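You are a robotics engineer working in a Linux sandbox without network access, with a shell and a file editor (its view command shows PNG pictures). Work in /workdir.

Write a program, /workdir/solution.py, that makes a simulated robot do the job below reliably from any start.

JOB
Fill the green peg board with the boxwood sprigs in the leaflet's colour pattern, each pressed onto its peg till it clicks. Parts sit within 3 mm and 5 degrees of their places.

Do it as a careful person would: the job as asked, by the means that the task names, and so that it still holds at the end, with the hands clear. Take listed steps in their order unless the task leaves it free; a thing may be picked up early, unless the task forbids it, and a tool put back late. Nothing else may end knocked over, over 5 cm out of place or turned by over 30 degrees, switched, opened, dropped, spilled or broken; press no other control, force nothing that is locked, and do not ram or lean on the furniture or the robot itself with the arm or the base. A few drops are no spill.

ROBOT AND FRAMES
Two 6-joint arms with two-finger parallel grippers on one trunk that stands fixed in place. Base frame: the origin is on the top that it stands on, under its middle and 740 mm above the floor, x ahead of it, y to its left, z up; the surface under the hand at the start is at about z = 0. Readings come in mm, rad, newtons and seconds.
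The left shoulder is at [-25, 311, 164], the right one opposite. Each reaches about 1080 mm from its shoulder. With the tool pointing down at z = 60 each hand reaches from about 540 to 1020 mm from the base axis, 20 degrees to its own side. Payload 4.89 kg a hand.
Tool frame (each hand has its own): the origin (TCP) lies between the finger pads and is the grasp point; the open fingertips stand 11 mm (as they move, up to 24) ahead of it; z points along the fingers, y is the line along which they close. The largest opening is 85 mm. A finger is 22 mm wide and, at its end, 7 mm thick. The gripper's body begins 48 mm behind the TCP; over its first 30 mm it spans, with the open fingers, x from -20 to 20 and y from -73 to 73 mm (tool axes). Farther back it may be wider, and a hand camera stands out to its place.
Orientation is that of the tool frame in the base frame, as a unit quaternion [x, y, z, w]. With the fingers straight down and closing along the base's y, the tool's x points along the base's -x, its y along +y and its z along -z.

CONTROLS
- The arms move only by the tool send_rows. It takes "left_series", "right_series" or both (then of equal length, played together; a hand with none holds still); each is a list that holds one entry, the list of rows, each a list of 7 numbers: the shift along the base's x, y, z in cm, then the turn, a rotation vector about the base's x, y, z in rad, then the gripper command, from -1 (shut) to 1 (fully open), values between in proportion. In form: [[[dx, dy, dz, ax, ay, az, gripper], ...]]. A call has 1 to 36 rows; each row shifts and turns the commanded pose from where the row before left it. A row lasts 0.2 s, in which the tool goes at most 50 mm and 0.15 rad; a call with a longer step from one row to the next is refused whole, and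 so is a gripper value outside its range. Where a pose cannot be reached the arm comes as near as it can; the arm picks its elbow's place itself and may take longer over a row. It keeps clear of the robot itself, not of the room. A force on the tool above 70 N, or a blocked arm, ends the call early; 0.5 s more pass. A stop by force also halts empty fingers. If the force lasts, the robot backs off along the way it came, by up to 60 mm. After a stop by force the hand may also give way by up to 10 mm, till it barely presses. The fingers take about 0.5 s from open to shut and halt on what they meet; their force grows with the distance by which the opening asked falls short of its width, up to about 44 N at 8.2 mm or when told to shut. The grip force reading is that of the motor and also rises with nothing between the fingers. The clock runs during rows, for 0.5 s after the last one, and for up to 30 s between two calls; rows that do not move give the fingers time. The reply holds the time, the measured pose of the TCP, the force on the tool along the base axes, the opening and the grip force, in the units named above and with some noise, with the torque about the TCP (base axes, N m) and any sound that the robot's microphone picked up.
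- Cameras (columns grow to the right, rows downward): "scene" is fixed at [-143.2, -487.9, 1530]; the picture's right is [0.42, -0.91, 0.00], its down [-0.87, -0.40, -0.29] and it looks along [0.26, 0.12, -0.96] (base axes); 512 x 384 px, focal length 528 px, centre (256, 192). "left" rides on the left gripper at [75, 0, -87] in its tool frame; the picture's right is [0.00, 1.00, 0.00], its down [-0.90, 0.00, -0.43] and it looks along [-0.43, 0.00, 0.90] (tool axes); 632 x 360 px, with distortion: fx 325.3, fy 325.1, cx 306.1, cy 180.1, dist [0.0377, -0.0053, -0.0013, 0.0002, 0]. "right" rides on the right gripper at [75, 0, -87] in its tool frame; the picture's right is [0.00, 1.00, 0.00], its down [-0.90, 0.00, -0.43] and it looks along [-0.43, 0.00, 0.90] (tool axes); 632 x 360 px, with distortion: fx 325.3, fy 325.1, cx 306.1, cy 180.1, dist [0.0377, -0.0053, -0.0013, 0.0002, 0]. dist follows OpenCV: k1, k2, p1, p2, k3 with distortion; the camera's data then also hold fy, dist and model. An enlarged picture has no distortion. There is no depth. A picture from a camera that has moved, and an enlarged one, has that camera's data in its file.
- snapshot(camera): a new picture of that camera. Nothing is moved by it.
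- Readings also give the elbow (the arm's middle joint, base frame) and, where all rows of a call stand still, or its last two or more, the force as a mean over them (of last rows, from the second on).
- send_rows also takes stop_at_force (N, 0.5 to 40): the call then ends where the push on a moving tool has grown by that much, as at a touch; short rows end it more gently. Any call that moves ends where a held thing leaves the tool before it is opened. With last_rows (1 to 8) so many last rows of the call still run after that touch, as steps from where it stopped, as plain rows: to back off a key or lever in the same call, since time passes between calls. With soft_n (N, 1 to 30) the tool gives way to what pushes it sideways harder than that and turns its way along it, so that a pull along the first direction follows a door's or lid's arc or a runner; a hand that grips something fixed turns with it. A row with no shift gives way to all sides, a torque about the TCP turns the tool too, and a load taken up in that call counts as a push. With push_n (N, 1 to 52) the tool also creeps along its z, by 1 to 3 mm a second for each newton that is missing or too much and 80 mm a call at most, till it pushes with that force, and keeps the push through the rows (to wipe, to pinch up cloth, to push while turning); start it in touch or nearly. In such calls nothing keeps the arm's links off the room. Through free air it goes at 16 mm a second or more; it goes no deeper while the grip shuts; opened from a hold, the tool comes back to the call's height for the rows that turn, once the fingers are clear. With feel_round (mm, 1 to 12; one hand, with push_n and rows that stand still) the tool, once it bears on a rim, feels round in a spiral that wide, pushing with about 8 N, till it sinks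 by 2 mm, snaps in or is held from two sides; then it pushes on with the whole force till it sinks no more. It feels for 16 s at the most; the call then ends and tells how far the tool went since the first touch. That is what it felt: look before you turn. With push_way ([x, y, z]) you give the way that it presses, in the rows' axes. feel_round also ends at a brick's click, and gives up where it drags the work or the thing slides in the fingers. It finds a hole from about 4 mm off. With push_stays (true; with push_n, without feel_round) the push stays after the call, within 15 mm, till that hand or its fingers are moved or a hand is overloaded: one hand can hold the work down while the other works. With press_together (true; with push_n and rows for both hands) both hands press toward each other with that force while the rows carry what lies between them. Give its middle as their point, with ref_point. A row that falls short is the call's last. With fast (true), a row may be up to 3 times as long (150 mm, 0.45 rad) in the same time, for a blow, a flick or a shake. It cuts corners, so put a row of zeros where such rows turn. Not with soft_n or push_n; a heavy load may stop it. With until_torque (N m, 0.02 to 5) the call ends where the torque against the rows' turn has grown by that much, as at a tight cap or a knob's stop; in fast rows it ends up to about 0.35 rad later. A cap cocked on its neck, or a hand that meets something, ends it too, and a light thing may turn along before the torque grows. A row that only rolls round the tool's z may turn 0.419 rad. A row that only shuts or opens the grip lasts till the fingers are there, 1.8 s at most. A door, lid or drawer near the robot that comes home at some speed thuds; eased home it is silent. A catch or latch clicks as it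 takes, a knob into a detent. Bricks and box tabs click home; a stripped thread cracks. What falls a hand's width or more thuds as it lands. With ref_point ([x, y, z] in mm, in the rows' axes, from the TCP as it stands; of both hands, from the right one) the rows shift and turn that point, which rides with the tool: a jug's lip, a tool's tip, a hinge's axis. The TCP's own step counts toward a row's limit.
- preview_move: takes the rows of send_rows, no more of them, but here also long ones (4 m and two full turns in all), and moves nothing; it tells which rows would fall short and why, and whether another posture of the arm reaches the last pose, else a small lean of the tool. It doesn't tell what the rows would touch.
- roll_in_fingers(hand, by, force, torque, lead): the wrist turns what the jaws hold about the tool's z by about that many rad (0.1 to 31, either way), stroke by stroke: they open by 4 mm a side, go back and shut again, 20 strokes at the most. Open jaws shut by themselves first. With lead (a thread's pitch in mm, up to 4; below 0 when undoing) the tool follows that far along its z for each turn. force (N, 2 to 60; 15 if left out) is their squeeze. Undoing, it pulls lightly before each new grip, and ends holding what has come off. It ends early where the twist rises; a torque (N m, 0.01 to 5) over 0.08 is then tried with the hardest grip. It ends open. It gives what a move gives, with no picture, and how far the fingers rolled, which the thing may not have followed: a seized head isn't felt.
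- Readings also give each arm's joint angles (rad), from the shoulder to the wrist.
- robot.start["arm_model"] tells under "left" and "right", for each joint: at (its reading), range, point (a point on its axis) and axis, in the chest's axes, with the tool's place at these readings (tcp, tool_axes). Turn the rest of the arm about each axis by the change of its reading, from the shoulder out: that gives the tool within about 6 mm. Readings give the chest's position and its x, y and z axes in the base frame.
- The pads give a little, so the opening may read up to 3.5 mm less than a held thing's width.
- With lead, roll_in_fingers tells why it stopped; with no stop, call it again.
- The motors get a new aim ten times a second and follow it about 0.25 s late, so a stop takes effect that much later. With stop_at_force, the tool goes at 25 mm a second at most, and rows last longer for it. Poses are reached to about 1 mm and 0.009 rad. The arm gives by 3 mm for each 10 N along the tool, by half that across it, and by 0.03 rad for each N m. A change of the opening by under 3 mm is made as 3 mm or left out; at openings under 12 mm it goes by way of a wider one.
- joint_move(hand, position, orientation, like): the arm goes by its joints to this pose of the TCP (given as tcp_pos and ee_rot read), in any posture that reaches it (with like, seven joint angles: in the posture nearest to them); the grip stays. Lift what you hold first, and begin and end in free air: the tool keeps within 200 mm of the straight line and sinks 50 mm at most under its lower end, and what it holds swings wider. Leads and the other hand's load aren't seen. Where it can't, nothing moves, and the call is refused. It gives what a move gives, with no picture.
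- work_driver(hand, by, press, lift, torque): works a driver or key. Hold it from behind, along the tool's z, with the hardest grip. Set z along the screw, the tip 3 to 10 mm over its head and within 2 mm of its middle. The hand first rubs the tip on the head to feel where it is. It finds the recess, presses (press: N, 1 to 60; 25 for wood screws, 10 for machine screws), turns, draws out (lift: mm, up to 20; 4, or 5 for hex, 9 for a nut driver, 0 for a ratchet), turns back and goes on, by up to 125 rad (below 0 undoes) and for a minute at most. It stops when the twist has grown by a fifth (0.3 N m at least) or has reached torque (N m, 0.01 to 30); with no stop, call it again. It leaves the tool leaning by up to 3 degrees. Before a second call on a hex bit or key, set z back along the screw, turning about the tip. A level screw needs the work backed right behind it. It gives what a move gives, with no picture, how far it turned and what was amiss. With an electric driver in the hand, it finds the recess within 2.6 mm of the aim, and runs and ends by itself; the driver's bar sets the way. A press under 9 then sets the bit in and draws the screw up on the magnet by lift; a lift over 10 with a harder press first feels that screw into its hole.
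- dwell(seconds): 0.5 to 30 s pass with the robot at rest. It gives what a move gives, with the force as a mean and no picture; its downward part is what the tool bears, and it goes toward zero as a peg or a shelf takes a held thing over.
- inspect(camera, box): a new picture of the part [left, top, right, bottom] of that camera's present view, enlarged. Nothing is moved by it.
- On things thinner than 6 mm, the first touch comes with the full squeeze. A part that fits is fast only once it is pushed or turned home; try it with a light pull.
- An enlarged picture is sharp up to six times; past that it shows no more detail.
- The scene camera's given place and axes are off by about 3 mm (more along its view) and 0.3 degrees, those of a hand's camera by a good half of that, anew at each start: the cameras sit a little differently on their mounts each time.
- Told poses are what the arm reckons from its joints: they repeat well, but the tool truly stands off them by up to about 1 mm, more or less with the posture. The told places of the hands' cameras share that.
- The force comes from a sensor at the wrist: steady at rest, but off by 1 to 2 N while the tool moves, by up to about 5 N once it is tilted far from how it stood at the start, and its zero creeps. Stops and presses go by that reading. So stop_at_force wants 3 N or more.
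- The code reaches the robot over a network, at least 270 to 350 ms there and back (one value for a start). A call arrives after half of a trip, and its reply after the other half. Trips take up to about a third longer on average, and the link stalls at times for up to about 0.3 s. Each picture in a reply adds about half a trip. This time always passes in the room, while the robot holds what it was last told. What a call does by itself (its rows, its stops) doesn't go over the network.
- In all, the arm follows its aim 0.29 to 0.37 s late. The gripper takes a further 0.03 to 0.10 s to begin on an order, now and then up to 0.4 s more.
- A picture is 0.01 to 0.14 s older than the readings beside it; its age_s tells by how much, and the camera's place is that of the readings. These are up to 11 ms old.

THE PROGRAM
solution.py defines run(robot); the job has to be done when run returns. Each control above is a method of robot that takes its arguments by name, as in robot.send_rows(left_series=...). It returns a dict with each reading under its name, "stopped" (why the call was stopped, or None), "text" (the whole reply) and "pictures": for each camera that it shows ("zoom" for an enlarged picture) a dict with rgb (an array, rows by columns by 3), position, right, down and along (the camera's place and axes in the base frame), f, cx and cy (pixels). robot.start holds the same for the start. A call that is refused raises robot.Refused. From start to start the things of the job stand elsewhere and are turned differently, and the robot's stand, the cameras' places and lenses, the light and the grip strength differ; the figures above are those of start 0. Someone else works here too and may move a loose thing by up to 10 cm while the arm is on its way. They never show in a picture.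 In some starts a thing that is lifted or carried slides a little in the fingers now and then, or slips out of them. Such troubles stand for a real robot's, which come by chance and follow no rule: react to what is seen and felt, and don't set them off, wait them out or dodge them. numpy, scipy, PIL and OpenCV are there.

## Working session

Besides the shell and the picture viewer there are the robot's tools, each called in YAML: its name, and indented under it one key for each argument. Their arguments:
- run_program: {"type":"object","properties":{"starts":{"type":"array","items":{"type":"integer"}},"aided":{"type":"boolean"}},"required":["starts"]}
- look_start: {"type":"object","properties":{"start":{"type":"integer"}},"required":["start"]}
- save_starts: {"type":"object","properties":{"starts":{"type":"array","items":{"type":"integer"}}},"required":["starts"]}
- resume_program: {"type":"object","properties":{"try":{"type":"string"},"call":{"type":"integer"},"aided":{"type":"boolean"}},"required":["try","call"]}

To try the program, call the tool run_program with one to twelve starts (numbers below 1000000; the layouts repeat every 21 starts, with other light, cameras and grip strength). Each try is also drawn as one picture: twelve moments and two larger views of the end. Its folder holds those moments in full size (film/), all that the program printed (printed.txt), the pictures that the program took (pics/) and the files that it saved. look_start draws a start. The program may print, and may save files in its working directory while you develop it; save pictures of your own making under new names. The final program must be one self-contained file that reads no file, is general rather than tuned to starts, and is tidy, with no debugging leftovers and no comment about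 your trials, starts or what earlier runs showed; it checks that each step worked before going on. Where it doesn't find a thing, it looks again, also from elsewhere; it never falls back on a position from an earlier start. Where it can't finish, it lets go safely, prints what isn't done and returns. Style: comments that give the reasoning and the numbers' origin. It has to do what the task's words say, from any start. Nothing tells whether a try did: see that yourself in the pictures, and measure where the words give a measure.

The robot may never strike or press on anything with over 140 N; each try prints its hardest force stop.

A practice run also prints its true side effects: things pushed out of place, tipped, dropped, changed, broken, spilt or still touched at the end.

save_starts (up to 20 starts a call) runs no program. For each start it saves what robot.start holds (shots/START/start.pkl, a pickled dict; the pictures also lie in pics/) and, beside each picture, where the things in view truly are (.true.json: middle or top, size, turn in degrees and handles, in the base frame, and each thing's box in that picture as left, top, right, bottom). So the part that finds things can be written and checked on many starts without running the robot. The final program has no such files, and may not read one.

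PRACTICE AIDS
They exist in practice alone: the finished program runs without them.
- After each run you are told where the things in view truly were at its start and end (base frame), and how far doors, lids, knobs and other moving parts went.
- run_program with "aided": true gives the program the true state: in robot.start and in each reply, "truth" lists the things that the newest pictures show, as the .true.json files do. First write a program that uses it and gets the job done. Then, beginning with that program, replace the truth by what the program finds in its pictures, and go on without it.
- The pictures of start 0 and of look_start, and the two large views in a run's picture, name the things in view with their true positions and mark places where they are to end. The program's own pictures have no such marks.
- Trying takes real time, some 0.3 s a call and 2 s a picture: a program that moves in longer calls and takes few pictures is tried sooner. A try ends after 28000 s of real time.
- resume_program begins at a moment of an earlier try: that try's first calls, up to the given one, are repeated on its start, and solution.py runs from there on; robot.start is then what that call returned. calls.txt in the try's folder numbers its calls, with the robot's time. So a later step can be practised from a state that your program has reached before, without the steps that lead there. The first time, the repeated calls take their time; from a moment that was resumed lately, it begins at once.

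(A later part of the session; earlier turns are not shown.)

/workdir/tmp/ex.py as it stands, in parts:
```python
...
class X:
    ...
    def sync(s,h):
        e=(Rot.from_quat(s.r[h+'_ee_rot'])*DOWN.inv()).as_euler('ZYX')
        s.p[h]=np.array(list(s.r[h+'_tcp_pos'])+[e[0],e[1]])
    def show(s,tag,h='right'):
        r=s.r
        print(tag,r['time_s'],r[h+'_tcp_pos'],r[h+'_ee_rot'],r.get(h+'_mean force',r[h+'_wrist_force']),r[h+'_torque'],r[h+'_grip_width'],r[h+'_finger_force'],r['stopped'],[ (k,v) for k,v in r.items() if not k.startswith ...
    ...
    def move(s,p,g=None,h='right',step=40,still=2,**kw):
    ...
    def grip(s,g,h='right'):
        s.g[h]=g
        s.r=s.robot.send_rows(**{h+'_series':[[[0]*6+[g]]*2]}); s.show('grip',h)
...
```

resume_program:
  try: "009_start2"
  call: 32
  aided: true

```text
start 2: the program ran to its end; ended at 99 s after 31 calls; force stops 0; side effects: none; picture: runs/011_start2/film.png
truly, at the start (base frame, mm): boxwood sprig middle [447.0, -633.0, 23.0], turned -68.0 degrees; boxwood sprig middle [662.0, -758.0, 23.0], turned 71.0 degrees; boxwood sprig middle [468.0, 56.0, 23.0], turned -57.0 degrees; boxwood sprig middle [344.0, -630.0, 23.0], turned 23.0 degrees; boxwood sprig middle [264.0, -710.0, 23.0], turned -118.0 degrees; boxwood sprig middle [374.0, -3.0, 23.0], turned 172.0 degrees; boxwood sprig middle [600.0, -602.0, 23.0], turned 107.0 degrees; boxwood sprig middle [169.0, -749.0, 23.0], turned 84.0 degrees; boxwood sprig middle [279.0, -795.0, 23.0], turned 146.0 degrees; boxwood sprig middle [432.0, -715.0, 23.0], turned 76.0 degrees; boxwood sprig middle [344.0, -710.0, 23.0], turned 144.0 degrees; boxwood sprig middle [390.0, -262.0, 23.0], turned 11.0 degrees; boxwood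 sprig middle [439.0, -790.0, 23.0], turned 88.0 degrees; boxwood sprig middle [236.0, -630.0, 23.0], turned 157.0 degrees; boxwood sprig middle [349.0, -104.0, 23.0], turned -169.0 degrees; boxwood sprig middle [278.0, -234.0, 23.0], turned -89.0 degrees
truly, at the end (base frame, mm): boxwood sprig middle [447.0, -633.0, 23.0], turned -68.0 degrees; boxwood sprig middle [662.0, -758.0, 23.0], turned 71.0 degrees; boxwood sprig middle [468.0, 56.0, 23.0], turned -57.0 degrees; boxwood sprig middle [371.0, -444.0, 39.0], turned 24.0 degrees; boxwood sprig middle [264.0, -710.0, 23.0], turned -118.0 degrees; boxwood sprig middle [374.0, -3.0, 23.0], turned 172.0 degrees; boxwood sprig middle [600.0, -602.0, 23.0], turned 107.0 degrees; boxwood sprig middle [169.0, -749.0, 23.0], turned 84.0 degrees; boxwood sprig middle [279.0, -795.0, 23.0], turned 146.0 degrees; boxwood sprig middle [432.0, -715.0, 23.0], turned 76.0 degrees; boxwood sprig middle [344.0, -710.0, 23.0], turned 144.0 degrees; boxwood sprig middle [134.0, -523.0, 23.0], turned -16.0 degrees; boxwood sprig middle [390.0, -262.0, 23.0], turned 11.0 degrees; boxwood sprig middle [439.0, -790.0, 23.0], turned 88.0 degrees; boxwood sprig middle [236.0, -630.0, 23.0], turned 157.0 degrees; boxwood sprig middle [349.0, -104.0, 23.0], turned -169.0 degrees
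```

```bash
cd /workdir; D=$(ls -d runs/* | tail -1); echo $D; cat $D/printed.txt | sed 's/; the commanded pose is now the measured one//; s/(right hand)//' | grep -v '^ *\[\]$'| cut -c1-230; F=($(ls $D/pics/0*_right.png | tail -n 14)); python3 - ${F[@]} <<'E'
import sys,numpy as np
from PIL import Image
t=[np.array(Image.open(f).rotate(180).crop((220,50,430,260))) for f in sys.argv[1:]]
t=[np.clip(i*1.7,0,255).astype(np.uint8) for i in t]
Image.fromarray(np.vstack([np.hstack(t[:7]),np.hstack(t[7:])])).save('tmp/a.png')
E
```

```text
runs/011_start2
[371.3, -443.95, 92.0, 0.0, 0.0] 66.1 [371.7, -443.6, 92.5] [-0.002, 1.0, 0.003, -0.001] [-0.41, -1.08, -0.6] [0.16, -0.03, 0.0] 16.8 41.7 None []
    [372.0, -444.0, 60.0] 23.0 0 [50.0, 50.0, 46.0] [36.0, 83.0]
[371.3, -443.95, 82.0, 0.0, 0.0] 68.2 [371.0, -443.4, 82.5] [-0.002, 1.0, 0.003, 0.0] [-0.26, -1.22, -0.37] [0.13, -0.06, 0.0] 16.8 42.1 None []
    [371.0, -444.0, 49.0] 23.0 0 [50.0, 50.0, 46.0] [26.0, 73.0]
[371.3, -443.95, 80.0, 0.0, 0.0] 70.3 [371.1, -444.0, 81.1] [-0.002, 1.0, 0.001, -0.001] [-0.86, -2.66, 2.08] [0.06, -0.03, 0.0] 16.8 41.8 None []
    [371.0, -445.0, 48.0] 23.0 1 [50.0, 50.0, 46.0] [25.0, 72.0]
[371.3, -443.95, 79.0, 0.0, 0.0] 72.3 [370.9, -444.1, 79.2] [-0.002, 1.0, 0.003, -0.001] [-0.64, -0.8, 0.17] [0.1, -0.09, 0.01] 22.4 42.2 None []
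    [371.0, -444.0, 47.0] 24.0 0 [50.0, 50.0, 46.0] [23.0, 70.0]
[371.3, -443.95, 78.0, 0.0, 0.0] 74.5 [371.0, -444.0, 78.1] [-0.002, 1.0, 0.003, -0.001] [-0.74, -0.73, 0.1] [0.09, -0.13, -0.01] 22.8 41.7 None []
    [371.0, -444.0, 45.0] 24.0 0 [50.0, 50.0, 46.0] [22.0, 69.0]
[371.3, -443.95, 77.0, 0.0, 0.0] 76.5 [371.1, -444.1, 77.1] [-0.002, 1.0, 0.003, -0.001] [-0.65, -0.69, 0.09] [0.08, -0.12, 0.01] 22.8 41.5 None []
    [371.0, -444.0, 44.0] 24.0 0 [50.0, 50.0, 46.0] [21.0, 68.0]
[371.3, -443.95, 74.0, 0.0, 0.0] 78.6 [371.2, -443.9, 74.1] [-0.002, 1.0, 0.003, 0.0] [-0.41, -0.85, -0.71] [0.13, -0.03, 0.01] 22.8 41.8 None []
    [371.0, -444.0, 41.0] 24.0 0 [50.0, 50.0, 46.0] [18.0, 65.0]
[371.3, -443.95, 70.0, 0.0, 0.0] 80.6 [371.1, -443.7, 71.7] [-0.002, 1.0, 0.002, -0.002] [-1.84, -2.06, 5.02] [0.14, 0.05, 0.04] 22.8 41.5 None []
    [371.0, -444.0, 39.0] 24.0 0 [50.0, 50.0, 46.0] [16.0, 62.0]
[371.3, -443.95, 64.0, 0.0, 0.0] 82.7 [371.1, -444.0, 71.6] [-0.002, 1.0, 0.003, -0.001] [-5.87, 0.04, 20.09] [0.22, -0.01, 0.03] 22.8 42.1 None []
    [371.0, -444.0, 39.0] 24.0 0 [50.0, 50.0, 46.0] [16.0, 62.0]
[371.3, -443.95, 58.0, 0.0, 0.0] 84.8 [371.4, -443.9, 70.3] [-0.001, 1.0, 0.003, 0.0] [-8.05, 3.09, 33.94] [0.28, 0.1, -0.08] 22.8 42.0 None []
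    [371.0, -444.0, 39.0] 24.0 0 [50.0, 50.0, 46.0] [16.0, 62.0]
[371.3, -443.95, 52.0, 0.0, 0.0] 86.9 [371.5, -444.0, 69.8] [-0.001, 1.0, 0.003, -0.001] [-12.63, 4.73, 51.33] [0.36, 0.24, -0.05] 22.8 41.7 None []
    [371.0, -444.0, 39.0] 24.0 0 [50.0, 50.0, 46.0] [16.0, 62.0]
[371.3, -443.95, 71.0, 0.0, 0.0] 89.0 [371.5, -443.6, 71.6] [-0.002, 1.0, 0.003, -0.001] [-0.94, -1.59, 0.83] [0.12, -0.06, -0.02] 22.8 42.3 None []
[371.3, -443.95, 74.0, 0.0, 0.0] 90.6 [371.3, -443.5, 74.5] [-0.002, 1.0, 0.003, 0.0] [-0.39, -1.02, -0.77] [0.15, -0.03, 0.0] 22.8 41.8 None []
    [371.0, -444.0, 44.0] 24.0 0 [50.0, 50.0, 46.0] [21.0, 67.0]
[371.3, -443.95, 77.0, 0.0, 0.0] 92.6 [371.3, -443.3, 77.4] [-0.002, 1.0, 0.003, -0.001] [-0.25, -0.61, -0.8] [0.07, -0.04, -0.02] 22.8 41.9 None []
    [371.0, -444.0, 47.0] 24.0 0 [50.0, 50.0, 46.0] [23.0, 70.0]
[371.3, -443.95, 70.0, 0.0, 0.0] 94.7 [371.4, -443.3, 69.9] [-0.002, 1.0, 0.003, -0.001] [-0.13, -1.11, -0.35] [0.13, -0.03, 0.0] 22.8 41.6 None []
grip 96.3 [371.4, -443.3, 69.9] [-0.002, 1.0, 0.003, -0.001] [-0.24, -1.2, -0.1] [0.19, -0.02, 0.01] 42.2 0.1 None []
[371.3, -443.95, 120.0, 0.0, 0.0] 98.2 [370.8, -443.4, 120.6] [-0.002, 1.0, 0.003, -0.001] [-0.7, -1.22, -0.61] [0.2, -0.07, -0.01] 42.2 0.0 None []
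    [371.0, -444.0, 39.0] 24.0 0 [50.0, 50.0, 46.0] [16.0, 62.0]
                                                                                                                                                                                                                                      
```

View /workdir/tmp/a.png

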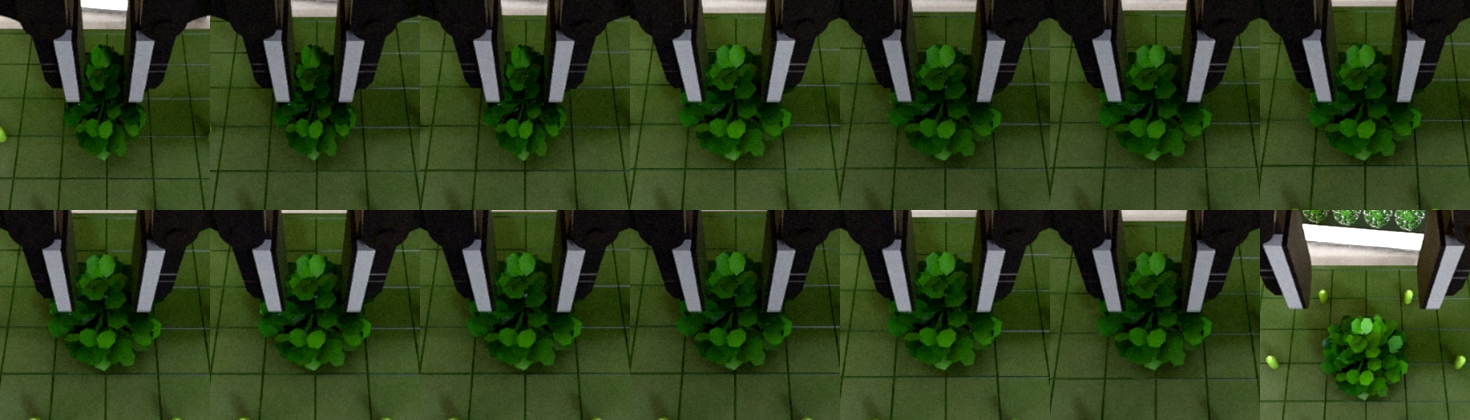

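```bash
cd /workdir; cat tmp/ex.py tmp/cam.py > solution.py; cat >> solution.py <<'E'
def run(robot):
    x=X(robot); x.g['right']=-1; x.p['right'][3:]=0
    P=np.array([371.3,-443.95])
    def tr():
        print('   ',[l for l in x.r['text'].split('\n') if not l.startswith(('left','right_','chest','time','right joints'))])
        t=min([t for t in x.r['truth']],key=lambda t:np.linalg.norm(np.array(t['centre'])[:2]-P)); print('   ',t['centre'],t['yaw'],t['tilt'],t['size'],t['foot_top_z'])
    x.move([371,-345,100]); x.move([371,-345,60],stop_at_force=4,step=3); tr(); x.move([371,-345,100])
    x.move([P[0],P[1],92]); tr()
    x.move([P[0],P[1],84]); tr()
    x.r=robot.send_rows(right_series=[[[0]*6+[-1]]*15],push_n=45,feel_round=3); x.show('feel'); tr(); x.sync('right')
    x.r=robot.send_rows(right_series=[[[0]*6+[-1]]*15],push_n=52); x.show('push'); tr(); x.sync('right')
    x.move([P[0],P[1],71]); x.move([P[0],P[1],74]); tr()
    x.move([P[0],P[1],70])
    x.grip(0)
    x.move([P[0],P[1],120]); tr()
    x.grip(-1)
    x.move([P[0],P[1],60],stop_at_force=4,step=3); tr()
    x.r=robot.send_rows(right_series=[[[0]*6+[-1]]*15],push_n=50); x.show('push'); tr(); x.sync('right')
    x.move([P[0],P[1],120]); tr()
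    x.move([324,-350,100]);x.move([324,-342,20],stop_at_force=4,step=3); x.move([324,-342,100])
    x.move([324,-300,100]);x.move([324,-300,10],stop_at_force=4,step=3); x.move([324,-300,100])
    print(' '*2500)
E
```

```text
(no output)
```

resume_program:
  try: "009_start2"
  call: 32
  aided: true

```text
start 2: the program ran to its end; ended at 135 s after 22 calls; force stops 1, the hardest at 70 N; side effects: none; picture: runs/012_start2/film.png
truly, at the start (base frame, mm): boxwood sprig middle [447.0, -633.0, 23.0], turned -68.0 degrees; boxwood sprig middle [662.0, -758.0, 23.0], turned 71.0 degrees; boxwood sprig middle [468.0, 56.0, 23.0], turned -57.0 degrees; boxwood sprig middle [344.0, -630.0, 23.0], turned 23.0 degrees; boxwood sprig middle [264.0, -710.0, 23.0], turned -118.0 degrees; boxwood sprig middle [374.0, -3.0, 23.0], turned 172.0 degrees; boxwood sprig middle [600.0, -602.0, 23.0], turned 107.0 degrees; boxwood sprig middle [169.0, -749.0, 23.0], turned 84.0 degrees; boxwood sprig middle [279.0, -795.0, 23.0], turned 146.0 degrees; boxwood sprig middle [432.0, -715.0, 23.0], turned 76.0 degrees; boxwood sprig middle [344.0, -710.0, 23.0], turned 144.0 degrees; boxwood sprig middle [390.0, -262.0, 23.0], turned 11.0 degrees; boxwood sprig middle [439.0, -790.0, 23.0], turned 88.0 degrees; boxwood sprig middle [236.0, -630.0, 23.0], turned 157.0 degrees; boxwood sprig middle [349.0, -104.0, 23.0], turned -169.0 degrees; boxwood sprig middle [278.0, -234.0, 23.0], turned -89.0 degrees
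truly, at the end (base frame, mm): boxwood sprig middle [447.0, -633.0, 23.0], turned -68.0 degrees; boxwood sprig middle [662.0, -758.0, 23.0], turned 71.0 degrees; boxwood sprig middle [468.0, 56.0, 23.0], turned -57.0 degrees; boxwood sprig middle [374.0, -446.0, 39.0], turned 28.0 degrees; boxwood sprig middle [264.0, -710.0, 23.0], turned -118.0 degrees; boxwood sprig middle [374.0, -3.0, 23.0], turned 172.0 degrees; boxwood sprig middle [600.0, -602.0, 23.0], turned 107.0 degrees; boxwood sprig middle [169.0, -749.0, 23.0], turned 84.0 degrees; boxwood sprig middle [279.0, -795.0, 23.0], turned 146.0 degrees; boxwood sprig middle [432.0, -715.0, 23.0], turned 76.0 degrees; boxwood sprig middle [344.0, -710.0, 23.0], turned 144.0 degrees; boxwood sprig middle [134.0, -523.0, 23.0], turned -16.0 degrees; boxwood sprig middle [390.0, -262.0, 23.0], turned 11.0 degrees; boxwood sprig middle [439.0, -790.0, 23.0], turned 88.0 degrees; boxwood sprig middle [236.0, -630.0, 23.0], turned 157.0 degrees; boxwood sprig middle [349.0, -104.0, 23.0], turned -169.0 degrees
```

```bash
cd /workdir; D=$(ls -d runs/* | tail -1); echo $D; cat $D/printed.txt | sed 's/; the commanded pose is now the measured one//; s/(right hand)//; s/the force on the tool changed by as much as was asked.*tool got/TOUCH/' | grep -v '^ *\[\]$'| cut -c1-430
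```

```text
runs/012_start2
[371.0, -345.0, 100.0, 0.0, 0.0] 66.5 [371.3, -344.8, 100.4] [-0.002, 1.0, 0.003, -0.001] [-0.37, -0.39, -0.43] [0.15, -0.06, 0.0] 16.8 41.7 None []
[371.0, -345.0, 60.0, 0.0, 0.0] 69.8 [371.5, -345.0, 72.0] [-0.002, 1.0, 0.003, -0.001] [-0.1, -0.5, 0.1] [0.05, -0.02, 0.01] 16.8 41.7 stopped in row 13 : TOUCH []
    ["stopped in row 13 : TOUCH"]
    [372.0, -345.0, 39.0] 24.0 0 [50.0, 50.0, 46.0] [16.0, 62.0]
[371.0, -345.0, 100.0, 0.0, 0.0] 71.4 [370.4, -344.9, 100.0] [0.003, 1.0, 0.002, 0.002] [-0.98, -0.57, -0.63] [0.05, -0.11, -0.02] 16.8 41.9 None []
[371.3, -443.95, 92.0, 0.0, 0.0] 73.4 [370.9, -443.6, 91.9] [0.003, 1.0, 0.002, 0.002] [-0.3, -1.43, -1.23] [0.05, -0.03, 0.01] 16.8 42.0 None []
    [371.0, -444.0, 59.0] 23.0 0 [50.0, 50.0, 46.0] [36.0, 82.0]
[371.3, -443.95, 84.0, 0.0, 0.0] 75.0 [370.8, -443.7, 84.1] [0.003, 1.0, 0.002, 0.002] [-0.33, -1.05, -0.58] [0.17, -0.08, 0.01] 16.8 42.4 None []
    [371.0, -444.0, 51.0] 23.0 0 [50.0, 50.0, 46.0] [28.0, 74.0]
feel 93.7 [373.9, -444.3, 70.0] [0.014, 1.0, 0.004, 0.0] [-1.31, -0.75, 6.84] [0.14, -0.05, 0.02] 22.8 41.4 None [('the right tool went since the first touch', [2.9, -0.8, -1.8])]
    ['the right tool went since the first touch: [2.9, -0.8, -1.8]']
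    [373.0, -444.0, 39.0] 26.0 0 [50.0, 50.0, 46.0] [16.0, 62.0]
push 97.8 [374.1, -444.7, 69.9] [0.004, 1.0, 0.001, 0.0] [-12.92, 5.93, 46.7] [0.15, 0.16, -0.22] 22.8 41.4 None []
    [373.0, -445.0, 39.0] 27.0 0 [50.0, 50.0, 46.0] [16.0, 62.0]
[371.3, -443.95, 71.0, 0.0, 0.0] 99.4 [374.0, -444.6, 69.8] [0.001, 1.0, 0.001, 0.003] [-3.21, 5.89, 45.56] [0.6, 0.12, -0.16] 22.8 41.8 None []
[371.3, -443.95, 74.0, 0.0, 0.0] 101.0 [373.9, -444.6, 69.8] [-0.001, 1.0, 0.0, 0.004] [-0.51, 4.68, 37.44] [0.42, 0.07, 0.15] 22.8 42.1 None []
    [373.0, -445.0, 39.0] 28.0 0 [50.0, 50.0, 46.0] [16.0, 62.0]
[371.3, -443.95, 70.0, 0.0, 0.0] 102.6 [373.9, -444.6, 69.8] [-0.001, 1.0, 0.0, 0.004] [-2.89, 5.69, 47.65] [0.39, 0.12, 0.22] 22.8 41.6 None []
grip 105.1 [373.8, -444.6, 69.8] [-0.001, 1.0, 0.0, 0.004] [-0.38, -0.82, -0.2] [0.13, -0.04, 0.01] 41.9 0.0 None []
[371.3, -443.95, 120.0, 0.0, 0.0] 106.9 [371.2, -443.4, 102.2] [-0.001, 1.0, 0.001, 0.0] [-0.5, -0.81, -0.66] [0.15, 0.02, -0.01] 41.9 0.1 None []
    [373.0, -445.0, 39.0] 28.0 0 [50.0, 50.0, 46.0] [16.0, 62.0]
grip 108.5 [371.3, -443.5, 102.2] [-0.001, 1.0, 0.001, 0.0] [-0.13, -1.01, -0.97] [0.17, -0.03, -0.01] 0.0 32.0 None []
[371.3, -443.95, 60.0, 0.0, 0.0] 111.0 [371.6, -443.8, 85.3] [-0.001, 1.0, 0.001, 0.0] [-0.2, -0.9, 1.3] [0.11, -0.05, 0.01] 0.0 31.9 stopped in row 8 : TOUCH []
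    ["stopped in row 8 : TOUCH"]
    [373.0, -445.0, 39.0] 28.0 0 [50.0, 50.0, 46.0] [16.0, 62.0]
push 115.0 [371.6, -443.8, 85.1] [-0.001, 1.0, 0.0, 0.002] [-10.32, 4.64, 44.41] [0.29, 0.22, 0.01] 0.0 32.0 None []
    [373.0, -445.0, 39.0] 28.0 0 [50.0, 50.0, 46.0] [16.0, 62.0]
[371.3, -443.95, 120.0, 0.0, 0.0] 116.7 [370.8, -443.8, 102.3] [-0.001, 1.0, 0.001, 0.0] [-0.52, -1.05, -0.29] [0.15, -0.04, -0.02] 0.0 31.4 None []
    [373.0, -445.0, 39.0] 28.0 0 [50.0, 50.0, 46.0] [16.0, 62.0]
[324.0, -350.0, 100.0, 0.0, 0.0] 118.6 [323.4, -350.3, 81.8] [-0.001, 1.0, 0.0, 0.0] [-0.5, -0.64, -0.58] [0.24, -0.03, -0.02] 0.0 31.3 None []
[324.0, -342.0, 20.0, 0.0, 0.0] 122.6 [323.3, -345.3, 41.7] [-0.001, 1.0, 0.001, 0.0] [-0.3, -1.0, -0.4] [0.16, -0.06, -0.02] 0.0 31.5 stopped in row 16 : TOUCH []
[324.0, -342.0, 100.0, 0.0, 0.0] 124.4 [324.2, -342.6, 99.6] [-0.001, 1.0, 0.0, 0.0] [-0.35, -1.0, -0.41] [0.16, 0.03, -0.01] 0.0 31.5 None []
[324.0, -300.0, 100.0, 0.0, 0.0] 126.2 [324.6, -300.4, 99.8] [-0.001, 1.0, 0.0, 0.0] [0.05, -0.77, -0.05] [0.2, 0.01, 0.01] 0.0 31.7 None []
[324.0, -300.0, 10.0, 0.0, 0.0] 132.8 [323.9, -300.4, 23.3] [-0.001, 1.0, 0.0, -0.001] [-0.2, -1.1, 0.1] [0.18, -0.06, 0.0] 0.0 31.3 stopped in row 29 : the force on the tool passed its limit at 70 N (the readings are from after the stop) [('stops so far', '1, the hardest at 70 N')]
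[324.0, -300.0, 100.0, 0.0, 0.0] 134.6 [324.5, -300.5, 100.1] [-0.001, 1.0, 0.0, 0.0] [-1.12, -1.11, -0.55] [0.14, -0.01, -0.02] 0.0 32.2 None [('stops so far', '1, the hardest at 70 N')]
                                                                                                                                                                                                                                                                                                                                                                                                                                              
```

```bash
cd /workdir; cat tmp/ex.py tmp/cam.py > solution.py; cat >> solution.py <<'E'
def run(robot):
    x=X(robot); x.g['right']=-1; x.p['right'][3:]=0
    P=np.array([418.55,-415.35])
    def tr():
        t=min([t for t in x.r['truth']],key=lambda t:np.linalg.norm(np.array(t['centre'])[:2]-P)); print('   ',t['centre'],t['yaw'],t['tilt'],t['foot_top_z'],[l for l in x.r['text'].split('\n') if not l.startswith(('left','right_','chest','time','right joints'))])
    x.move([P[0],P[1],92]); tr()
    for z in (82,80,78,76,74,72,70,68,66,63,60,57):
        x.move([P[0],P[1],z],still=2); tr()
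    x.move([P[0],P[1],71]); x.move([P[0],P[1],73]); tr()
    x.move([P[0],P[1],71])
    x.grip(0)
    x.move([P[0],P[1],120]); tr()
    print(' '*2500)
E
```

```text
(no output)
```

resume_program:
  try: "009_start2"
  call: 32
  aided: true

```text
start 2: the program ran to its end; ended at 94 s after 18 calls; force stops 0; side effects: none; picture: runs/013_start2/film.png
truly, at the start (base frame, mm): boxwood sprig middle [447.0, -633.0, 23.0], turned -68.0 degrees; boxwood sprig middle [662.0, -758.0, 23.0], turned 71.0 degrees; boxwood sprig middle [468.0, 56.0, 23.0], turned -57.0 degrees; boxwood sprig middle [344.0, -630.0, 23.0], turned 23.0 degrees; boxwood sprig middle [264.0, -710.0, 23.0], turned -118.0 degrees; boxwood sprig middle [374.0, -3.0, 23.0], turned 172.0 degrees; boxwood sprig middle [600.0, -602.0, 23.0], turned 107.0 degrees; boxwood sprig middle [169.0, -749.0, 23.0], turned 84.0 degrees; boxwood sprig middle [279.0, -795.0, 23.0], turned 146.0 degrees; boxwood sprig middle [432.0, -715.0, 23.0], turned 76.0 degrees; boxwood sprig middle [344.0, -710.0, 23.0], turned 144.0 degrees; boxwood sprig middle [390.0, -262.0, 23.0], turned 11.0 degrees; boxwood sprig middle [439.0, -790.0, 23.0], turned 88.0 degrees; boxwood sprig middle [236.0, -630.0, 23.0], turned 157.0 degrees; boxwood sprig middle [349.0, -104.0, 23.0], turned -169.0 degrees; boxwood sprig middle [278.0, -234.0, 23.0], turned -89.0 degrees
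truly, at the end (base frame, mm): boxwood sprig middle [447.0, -633.0, 23.0], turned -68.0 degrees; boxwood sprig middle [662.0, -758.0, 23.0], turned 71.0 degrees; boxwood sprig middle [468.0, 56.0, 23.0], turned -57.0 degrees; boxwood sprig middle [418.0, -415.0, 39.0], turned 24.0 degrees; boxwood sprig middle [264.0, -710.0, 23.0], turned -118.0 degrees; boxwood sprig middle [374.0, -3.0, 23.0], turned 172.0 degrees; boxwood sprig middle [600.0, -602.0, 23.0], turned 107.0 degrees; boxwood sprig middle [169.0, -749.0, 23.0], turned 84.0 degrees; boxwood sprig middle [279.0, -795.0, 23.0], turned 146.0 degrees; boxwood sprig middle [432.0, -715.0, 23.0], turned 76.0 degrees; boxwood sprig middle [344.0, -710.0, 23.0], turned 144.0 degrees; boxwood sprig middle [134.0, -523.0, 23.0], turned -16.0 degrees; boxwood sprig middle [390.0, -262.0, 23.0], turned 11.0 degrees; boxwood sprig middle [439.0, -790.0, 23.0], turned 88.0 degrees; boxwood sprig middle [236.0, -630.0, 23.0], turned 157.0 degrees; boxwood sprig middle [349.0, -104.0, 23.0], turned -169.0 degrees
```

```bash
cd /workdir; D=$(ls -d runs/* | tail -1); echo $D; cat $D/printed.txt | sed 's/; the commanded pose is now the measured one//; s/(right hand)//; s/the force on the tool changed by as much as was asked.*tool got/TOUCH/' | grep -v '^ *\[\]$'| cut -c1-230
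```

```text
runs/013_start2
[418.55, -415.35, 92.0, 0.0, 0.0] 66.3 [418.7, -415.0, 92.4] [-0.002, 1.0, 0.003, 0.0] [0.43, -0.73, 0.03] [0.11, -0.01, -0.01] 16.8 41.7 None []
    [419.0, -415.0, 60.0] 23.0 0 [36.0, 83.0] []
[418.55, -415.35, 82.0, 0.0, 0.0] 67.9 [418.3, -415.1, 82.6] [-0.002, 1.0, 0.003, -0.001] [-0.18, -1.08, 0.05] [0.13, 0.02, -0.01] 16.8 41.7 None []
    [418.0, -415.0, 50.0] 23.0 0 [26.0, 73.0] []
[418.55, -415.35, 80.0, 0.0, 0.0] 69.5 [418.4, -415.6, 81.6] [-0.002, 1.0, 0.001, -0.002] [-0.83, -2.44, 2.63] [0.03, 0.1, -0.02] 16.8 42.3 None []
    [418.0, -416.0, 49.0] 24.0 1 [25.0, 72.0] []
[418.55, -415.35, 78.0, 0.0, 0.0] 71.1 [418.5, -414.7, 78.5] [-0.002, 1.0, 0.003, -0.001] [-0.44, -1.66, -0.09] [0.2, -0.08, -0.01] 22.4 42.2 None []
    [418.0, -415.0, 46.0] 24.0 1 [22.0, 69.0] []
[418.55, -415.35, 76.0, 0.0, 0.0] 72.7 [418.5, -414.7, 76.2] [-0.002, 1.0, 0.003, -0.001] [-0.7, -1.03, -0.3] [0.13, -0.09, 0.02] 22.8 42.5 None []
    [418.0, -415.0, 44.0] 24.0 1 [20.0, 67.0] []
[418.55, -415.35, 74.0, 0.0, 0.0] 74.3 [418.4, -414.8, 74.2] [-0.002, 1.0, 0.003, -0.001] [-0.36, -1.17, -0.31] [0.19, -0.1, 0.01] 22.8 41.9 None []
    [418.0, -415.0, 42.0] 24.0 1 [18.0, 65.0] []
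[418.55, -415.35, 72.0, 0.0, 0.0] 75.9 [418.8, -415.0, 73.0] [-0.002, 1.0, 0.003, 0.0] [-0.68, -1.22, 2.25] [0.17, -0.06, -0.02] 22.8 41.8 None []
    [419.0, -415.0, 40.0] 24.0 1 [17.0, 64.0] []
[418.55, -415.35, 70.0, 0.0, 0.0] 77.5 [418.5, -414.9, 71.8] [-0.002, 1.0, 0.004, -0.001] [-3.19, -0.63, 5.73] [0.18, -0.03, -0.02] 22.8 41.6 None [('heard', 'snap')]
    [418.0, -415.0, 39.0] 24.0 0 [16.0, 62.0] ['heard: snap']
[418.55, -415.35, 68.0, 0.0, 0.0] 79.2 [418.5, -414.9, 71.8] [-0.002, 1.0, 0.004, -0.001] [-3.79, -0.03, 10.99] [0.2, 0.05, -0.02] 22.8 41.7 None []
    [418.0, -415.0, 39.0] 24.0 0 [16.0, 62.0] []
[418.55, -415.35, 66.0, 0.0, 0.0] 80.8 [418.5, -414.9, 71.8] [-0.002, 1.0, 0.004, -0.001] [-5.28, 0.49, 16.66] [0.26, 0.08, -0.03] 22.8 42.3 None []
    [418.0, -415.0, 39.0] 24.0 0 [16.0, 62.0] []
[418.55, -415.35, 63.0, 0.0, 0.0] 82.4 [418.5, -415.0, 71.7] [-0.001, 1.0, 0.003, -0.001] [-7.55, 1.17, 24.92] [0.24, 0.15, -0.07] 22.8 41.9 None []
    [418.0, -415.0, 39.0] 24.0 0 [16.0, 62.0] []
[418.55, -415.35, 60.0, 0.0, 0.0] 84.0 [418.6, -414.9, 71.1] [0.0, 1.0, 0.002, 0.0] [-9.25, 2.29, 31.32] [0.16, 0.15, -0.05] 22.8 42.1 None []
    [418.0, -415.0, 39.0] 24.0 0 [16.0, 62.0] []
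[418.55, -415.35, 57.0, 0.0, 0.0] 85.6 [418.9, -414.9, 70.4] [0.0, 1.0, 0.002, 0.0] [-10.57, 2.92, 36.98] [0.19, 0.21, -0.07] 22.8 41.8 None []
    [418.0, -415.0, 39.0] 24.0 0 [16.0, 62.0] []
[418.55, -415.35, 71.0, 0.0, 0.0] 87.4 [418.9, -414.9, 70.4] [0.0, 1.0, 0.002, 0.0] [-1.06, -0.76, -1.2] [0.09, -0.09, -0.04] 22.8 42.1 None []
[418.55, -415.35, 73.0, 0.0, 0.0] 88.9 [418.5, -414.9, 72.1] [0.0, 1.0, 0.002, 0.002] [-1.28, -1.12, -4.61] [0.11, -0.21, -0.06] 22.8 41.6 None []
    [418.0, -415.0, 41.0] 24.0 0 [18.0, 64.0] []
[418.55, -415.35, 71.0, 0.0, 0.0] 90.5 [418.9, -414.9, 70.2] [0.0, 1.0, 0.002, -0.001] [0.57, -0.35, -3.02] [0.11, -0.02, -0.04] 22.8 41.7 None []
grip 92.1 [418.9, -415.0, 71.4] [0.001, 1.0, 0.002, -0.001] [-0.15, -0.74, -0.72] [0.13, -0.06, 0.01] 42.2 0.0 None []
[418.55, -415.35, 120.0, 0.0, 0.0] 94.0 [417.9, -414.6, 120.2] [0.001, 1.0, 0.002, -0.001] [-0.87, -0.88, -0.4] [0.15, -0.08, -0.02] 42.2 0.1 None []
    [418.0, -415.0, 39.0] 24.0 0 [16.0, 62.0] []
                                                                                                                                                                                                                                      
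```

```bash
cd /workdir
cat tmp/ex.py tmp/cam.py > solution.py; cat >> solution.py <<'E'
def run(robot):
    x=X(robot); x.g['right']=-1; x.p['right'][3:]=0
    P=np.array([371.3,-443.9])
    show=x.show; x.show=lambda *a:None
    def tr():
        t=min([t for t in x.r['truth']],key=lambda t:np.linalg.norm(np.array(t['centre'])[:2]-P)); print('   ',t['centre'],t['tilt'],t['foot_top_z'])
    S=np.array([346.,-628])
    for g in (-1,19/42.5-1):
      for off in ((0,0),(0,1),(0,-1),(0,1.7),(0,-1.7),(1.7,0),(-1.7,0),(0,2.5),(2.5,0),(-3.3,0)):
        Q=P+off
        x.move([*Q,90],still=1)
        x.move([*Q,76],step=1.5); show(str(off)); tr()
        x.move([*Q,100],still=0)
      x.move([*S,100]); x.move([*S,58]); x.grip(-0.1); x.move([*S,56.4,-1.57]); x.grip(-1); x.grip(-0.1); x.move([*S,56.4,0]); x.grip(19/42.5-1); x.grip(19/42.5-1); show('regrip'); x.move([*S,100]); x.move([*P,100])
    print(' '*2500)
E
```

```text
(no output)
```

resume_program:
  try: "009_start2"
  call: 32
  aided: true

```text
start 2: the program ran to its end; ended at 234 s after 82 calls; force stops 0; side effects: bx sprig4 is still touched; picture: runs/014_start2/film.png
truly, at the start (base frame, mm): boxwood sprig middle [447.0, -633.0, 23.0], turned -68.0 degrees; boxwood sprig middle [662.0, -758.0, 23.0], turned 71.0 degrees; boxwood sprig middle [468.0, 56.0, 23.0], turned -57.0 degrees; boxwood sprig middle [344.0, -630.0, 23.0], turned 23.0 degrees; boxwood sprig middle [264.0, -710.0, 23.0], turned -118.0 degrees; boxwood sprig middle [374.0, -3.0, 23.0], turned 172.0 degrees; boxwood sprig middle [600.0, -602.0, 23.0], turned 107.0 degrees; boxwood sprig middle [169.0, -749.0, 23.0], turned 84.0 degrees; boxwood sprig middle [279.0, -795.0, 23.0], turned 146.0 degrees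; boxwood sprig middle [432.0, -715.0, 23.0], turned 76.0 degrees; boxwood sprig middle [344.0, -710.0, 23.0], turned 144.0 degrees; boxwood sprig middle [390.0, -262.0, 23.0], turned 11.0 degrees; boxwood sprig middle [439.0, -790.0, 23.0], turned 88.0 degrees; boxwood sprig middle [236.0, -630.0, 23.0], turned 157.0 degrees; boxwood sprig middle [349.0, -104.0, 23.0], turned -169.0 degrees; boxwood sprig middle [278.0, -234.0, 23.0], turned -89.0 degrees
truly, at the end (base frame, mm): boxwood sprig middle [447.0, -633.0, 23.0], turned -68.0 degrees; boxwood sprig middle [662.0, -758.0, 23.0], turned 71.0 degrees; boxwood sprig middle [468.0, 56.0, 23.0], turned -57.0 degrees; boxwood sprig middle [371.0, -444.0, 66.0], turned 36.0 degrees; boxwood sprig middle [264.0, -710.0, 23.0], turned -118.0 degrees; boxwood sprig middle [374.0, -3.0, 23.0], turned 172.0 degrees; boxwood sprig middle [600.0, -602.0, 23.0], turned 107.0 degrees; boxwood sprig middle [169.0, -749.0, 23.0], turned 84.0 degrees; boxwood sprig middle [279.0, -795.0, 23.0], turned 146.0 degrees; boxwood sprig middle [432.0, -715.0, 23.0], turned 76.0 degrees; boxwood sprig middle [344.0, -710.0, 23.0], turned 144.0 degrees; boxwood sprig middle [134.0, -523.0, 23.0], turned -16.0 degrees; boxwood sprig middle [390.0, -262.0, 23.0], turned 11.0 degrees; boxwood sprig middle [439.0, -790.0, 23.0], turned 88.0 degrees; boxwood sprig middle [236.0, -630.0, 23.0], turned 157.0 degrees; boxwood sprig middle [349.0, -104.0, 23.0], turned -169.0 degrees
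```

```bash
cd /workdir; D=$(ls -d runs/* | tail -1); echo $D; cat $D/printed.txt | paste -sd' ' | sed 's/ (/\n(/g; s/ regrip/\nregrip/g' | sed 's/  */ /g' | cut -c1-200
```

```text
runs/014_start2
(0, 0) 69.3 [371.3, -443.4, 76.2] [-0.002, 1.0, 0.003, 0.0] [-0.07, -1.21, -0.3] [0.14, -0.02, 0.0] 22.8 41.7 None [] [371.0, -444.0, 44.0] 0 [20.0, 67.0]
(0, 1) 75.2 [371.5, -442.8, 76.5] [-0.002, 1.0, 0.003, -0.001] [-0.33, -1.46, -0.39] [0.16, -0.04, 0.02] 22.8 41.4 None [] [371.0, -443.0, 44.0] 0 [20.0, 67.0]
(0, -1) 81.2 [371.2, -444.2, 76.3] [-0.002, 1.0, 0.003, 0.0] [-0.07, -1.5, -0.05] [0.26, -0.01, 0.0] 22.8 41.6 None [] [371.0, -445.0, 43.0] 0 [20.0, 67.0]
(0, 1.7) 87.2 [371.2, -442.1, 76.3] [-0.002, 1.0, 0.003, -0.001] [-0.7, -1.47, -0.61] [0.21, -0.12, 0.01] 22.8 41.9 None [] [371.0, -442.0, 44.0] 0 [20.0, 67.0]
(0, -1.7) 93.2 [371.7, -445.3, 82.7] [-0.002, 1.0, 0.004, -0.002] [-3.37, 0.34, 16.54] [0.29, 0.15, 0.01] 22.8 41.6 None [] [371.0, -446.0, 50.0] 1 [26.0, 74.0]
(1.7, 0) 99.2 [372.8, -443.3, 76.5] [-0.002, 1.0, 0.003, -0.001] [-0.67, -0.68, -0.31] [0.12, -0.03, 0.02] 22.8 42.2 None [] [372.0, -444.0, 44.0] 1 [20.0, 68.0]
(-1.7, 0) 105.2 [370.2, -443.5, 82.8] [-0.002, 1.0, 0.003, -0.002] [-5.02, 0.98, 17.43] [0.29, 0.09, 0.01] 22.8 41.7 None [] [370.0, -444.0, 50.0] 2 [26.0, 74.0]
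(0, 2.5) 111.2 [372.2, -441.3, 82.7] [-0.002, 1.0, 0.004, -0.002] [-3.9, 0.86, 17.37] [0.29, 0.15, 0.0] 22.8 41.9 None [] [371.0, -441.0, 50.0] 2 [26.0, 74.0]
(2.5, 0) 117.3 [373.9, -443.3, 76.4] [-0.002, 1.0, 0.003, -0.001] [-1.21, -0.89, -0.05] [0.15, -0.13, 0.0] 22.8 41.6 None [] [373.0, -444.0, 44.0] 3 [19.0, 68.0]
(-3.3, 0) 123.3 [368.2, -443.5, 83.0] [-0.002, 1.0, 0.004, -0.002] [-5.09, 0.91, 16.73] [0.29, 0.08, 0.02] 22.8 41.5 None [] [368.0, -444.0, 50.0] 3 [26.0, 75.0]
regrip 144.7 [346.0, -627.7, 57.0] [0.002, 1.0, 0.002, 0.002] [-0.4, -1.62, -0.47] [0.22, -0.08, -0.02] 20.1 3.4 None []
(0, 0) 153.6 [371.3, -443.2, 76.5] [0.002, 1.0, 0.001, 0.001] [-0.38, -0.91, -0.52] [0.13, -0.05, -0.01] 20.1 2.7 None [] [371.0, -444.0, 43.0] 0 [19.0, 66.0]
(0, 1) 159.7 [371.6, -442.6, 76.7] [0.002, 1.0, 0.001, 0.001] [-0.16, -1.28, -0.77] [0.18, -0.01, 0.0] 20.1 3.0 None [] [371.0, -443.0, 43.0] 1 [19.0, 66.0]
(0, -1) 165.7 [371.4, -444.3, 76.6] [0.002, 1.0, 0.001, 0.001] [-0.25, -1.06, -0.71] [0.17, -0.06, 0.01] 20.5 3.5 None [] [371.0, -444.0, 43.0] 2 [19.0, 67.0]
(0, 1.7) 171.7 [371.2, -442.3, 76.1] [0.002, 1.0, 0.001, 0.001] [-0.62, -1.28, 2.25] [0.2, -0.14, 0.01] 20.1 3.6 None [] [371.0, -443.0, 45.0] 1 [21.0, 68.0]
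(0, -1.7) 177.7 [371.9, -445.4, 81.1] [0.002, 1.0, 0.002, 0.002] [-0.76, 0.0, 9.61] [0.14, -0.01, 0.01] 20.8 3.8 None [] [372.0, -446.0, 50.0] 1 [26.0, 73.0]
(1.7, 0) 183.7 [373.2, -443.6, 76.6] [0.002, 1.0, 0.001, 0.001] [-0.2, -1.32, -0.06] [0.21, -0.01, 0.01] 20.1 2.8 None [] [373.0, -444.0, 45.0] 2 [21.0, 70.0]
(-1.7, 0) 189.7 [370.0, -443.2, 81.1] [0.002, 1.0, 0.001, 0.001] [-3.05, 0.47, 12.99] [0.17, -0.09, 0.01] 20.8 4.8 None [] [369.0, -444.0, 50.0] 4 [25.0, 75.0]
(0, 2.5) 195.7 [372.0, -440.9, 81.1] [0.002, 1.0, 0.001, 0.001] [-2.1, 0.72, 13.06] [0.17, 0.03, -0.01] 20.5 4.8 None [] [371.0, -441.0, 50.0] 5 [24.0, 76.0]
(2.5, 0) 201.7 [373.8, -443.4, 76.8] [0.002, 1.0, 0.001, 0.001] [-0.31, -0.91, -0.58] [0.17, -0.05, 0.0] 20.1 3.1 None [] [373.0, -444.0, 45.0] 3 [20.0, 70.0]
(-3.3, 0) 207.7 [368.5, -443.3, 81.6] [0.002, 1.0, 0.002, 0.001] [-3.18, 0.55, 13.71] [0.23, 0.09, 0.0] 20.5 3.2 None [] [368.0, -444.0, 50.0] 3 [25.0, 75.0]
regrip 229.4 [346.2, -627.4, 57.4] [-0.001, 1.0, 0.002, 0.003] [-0.37, -1.46, -0.21] [0.2, -0.06, -0.02] 20.1 3.3 stopped in row 2
(right hand): the held thing left the tool; the commanded pose is now the measured one [] 
```

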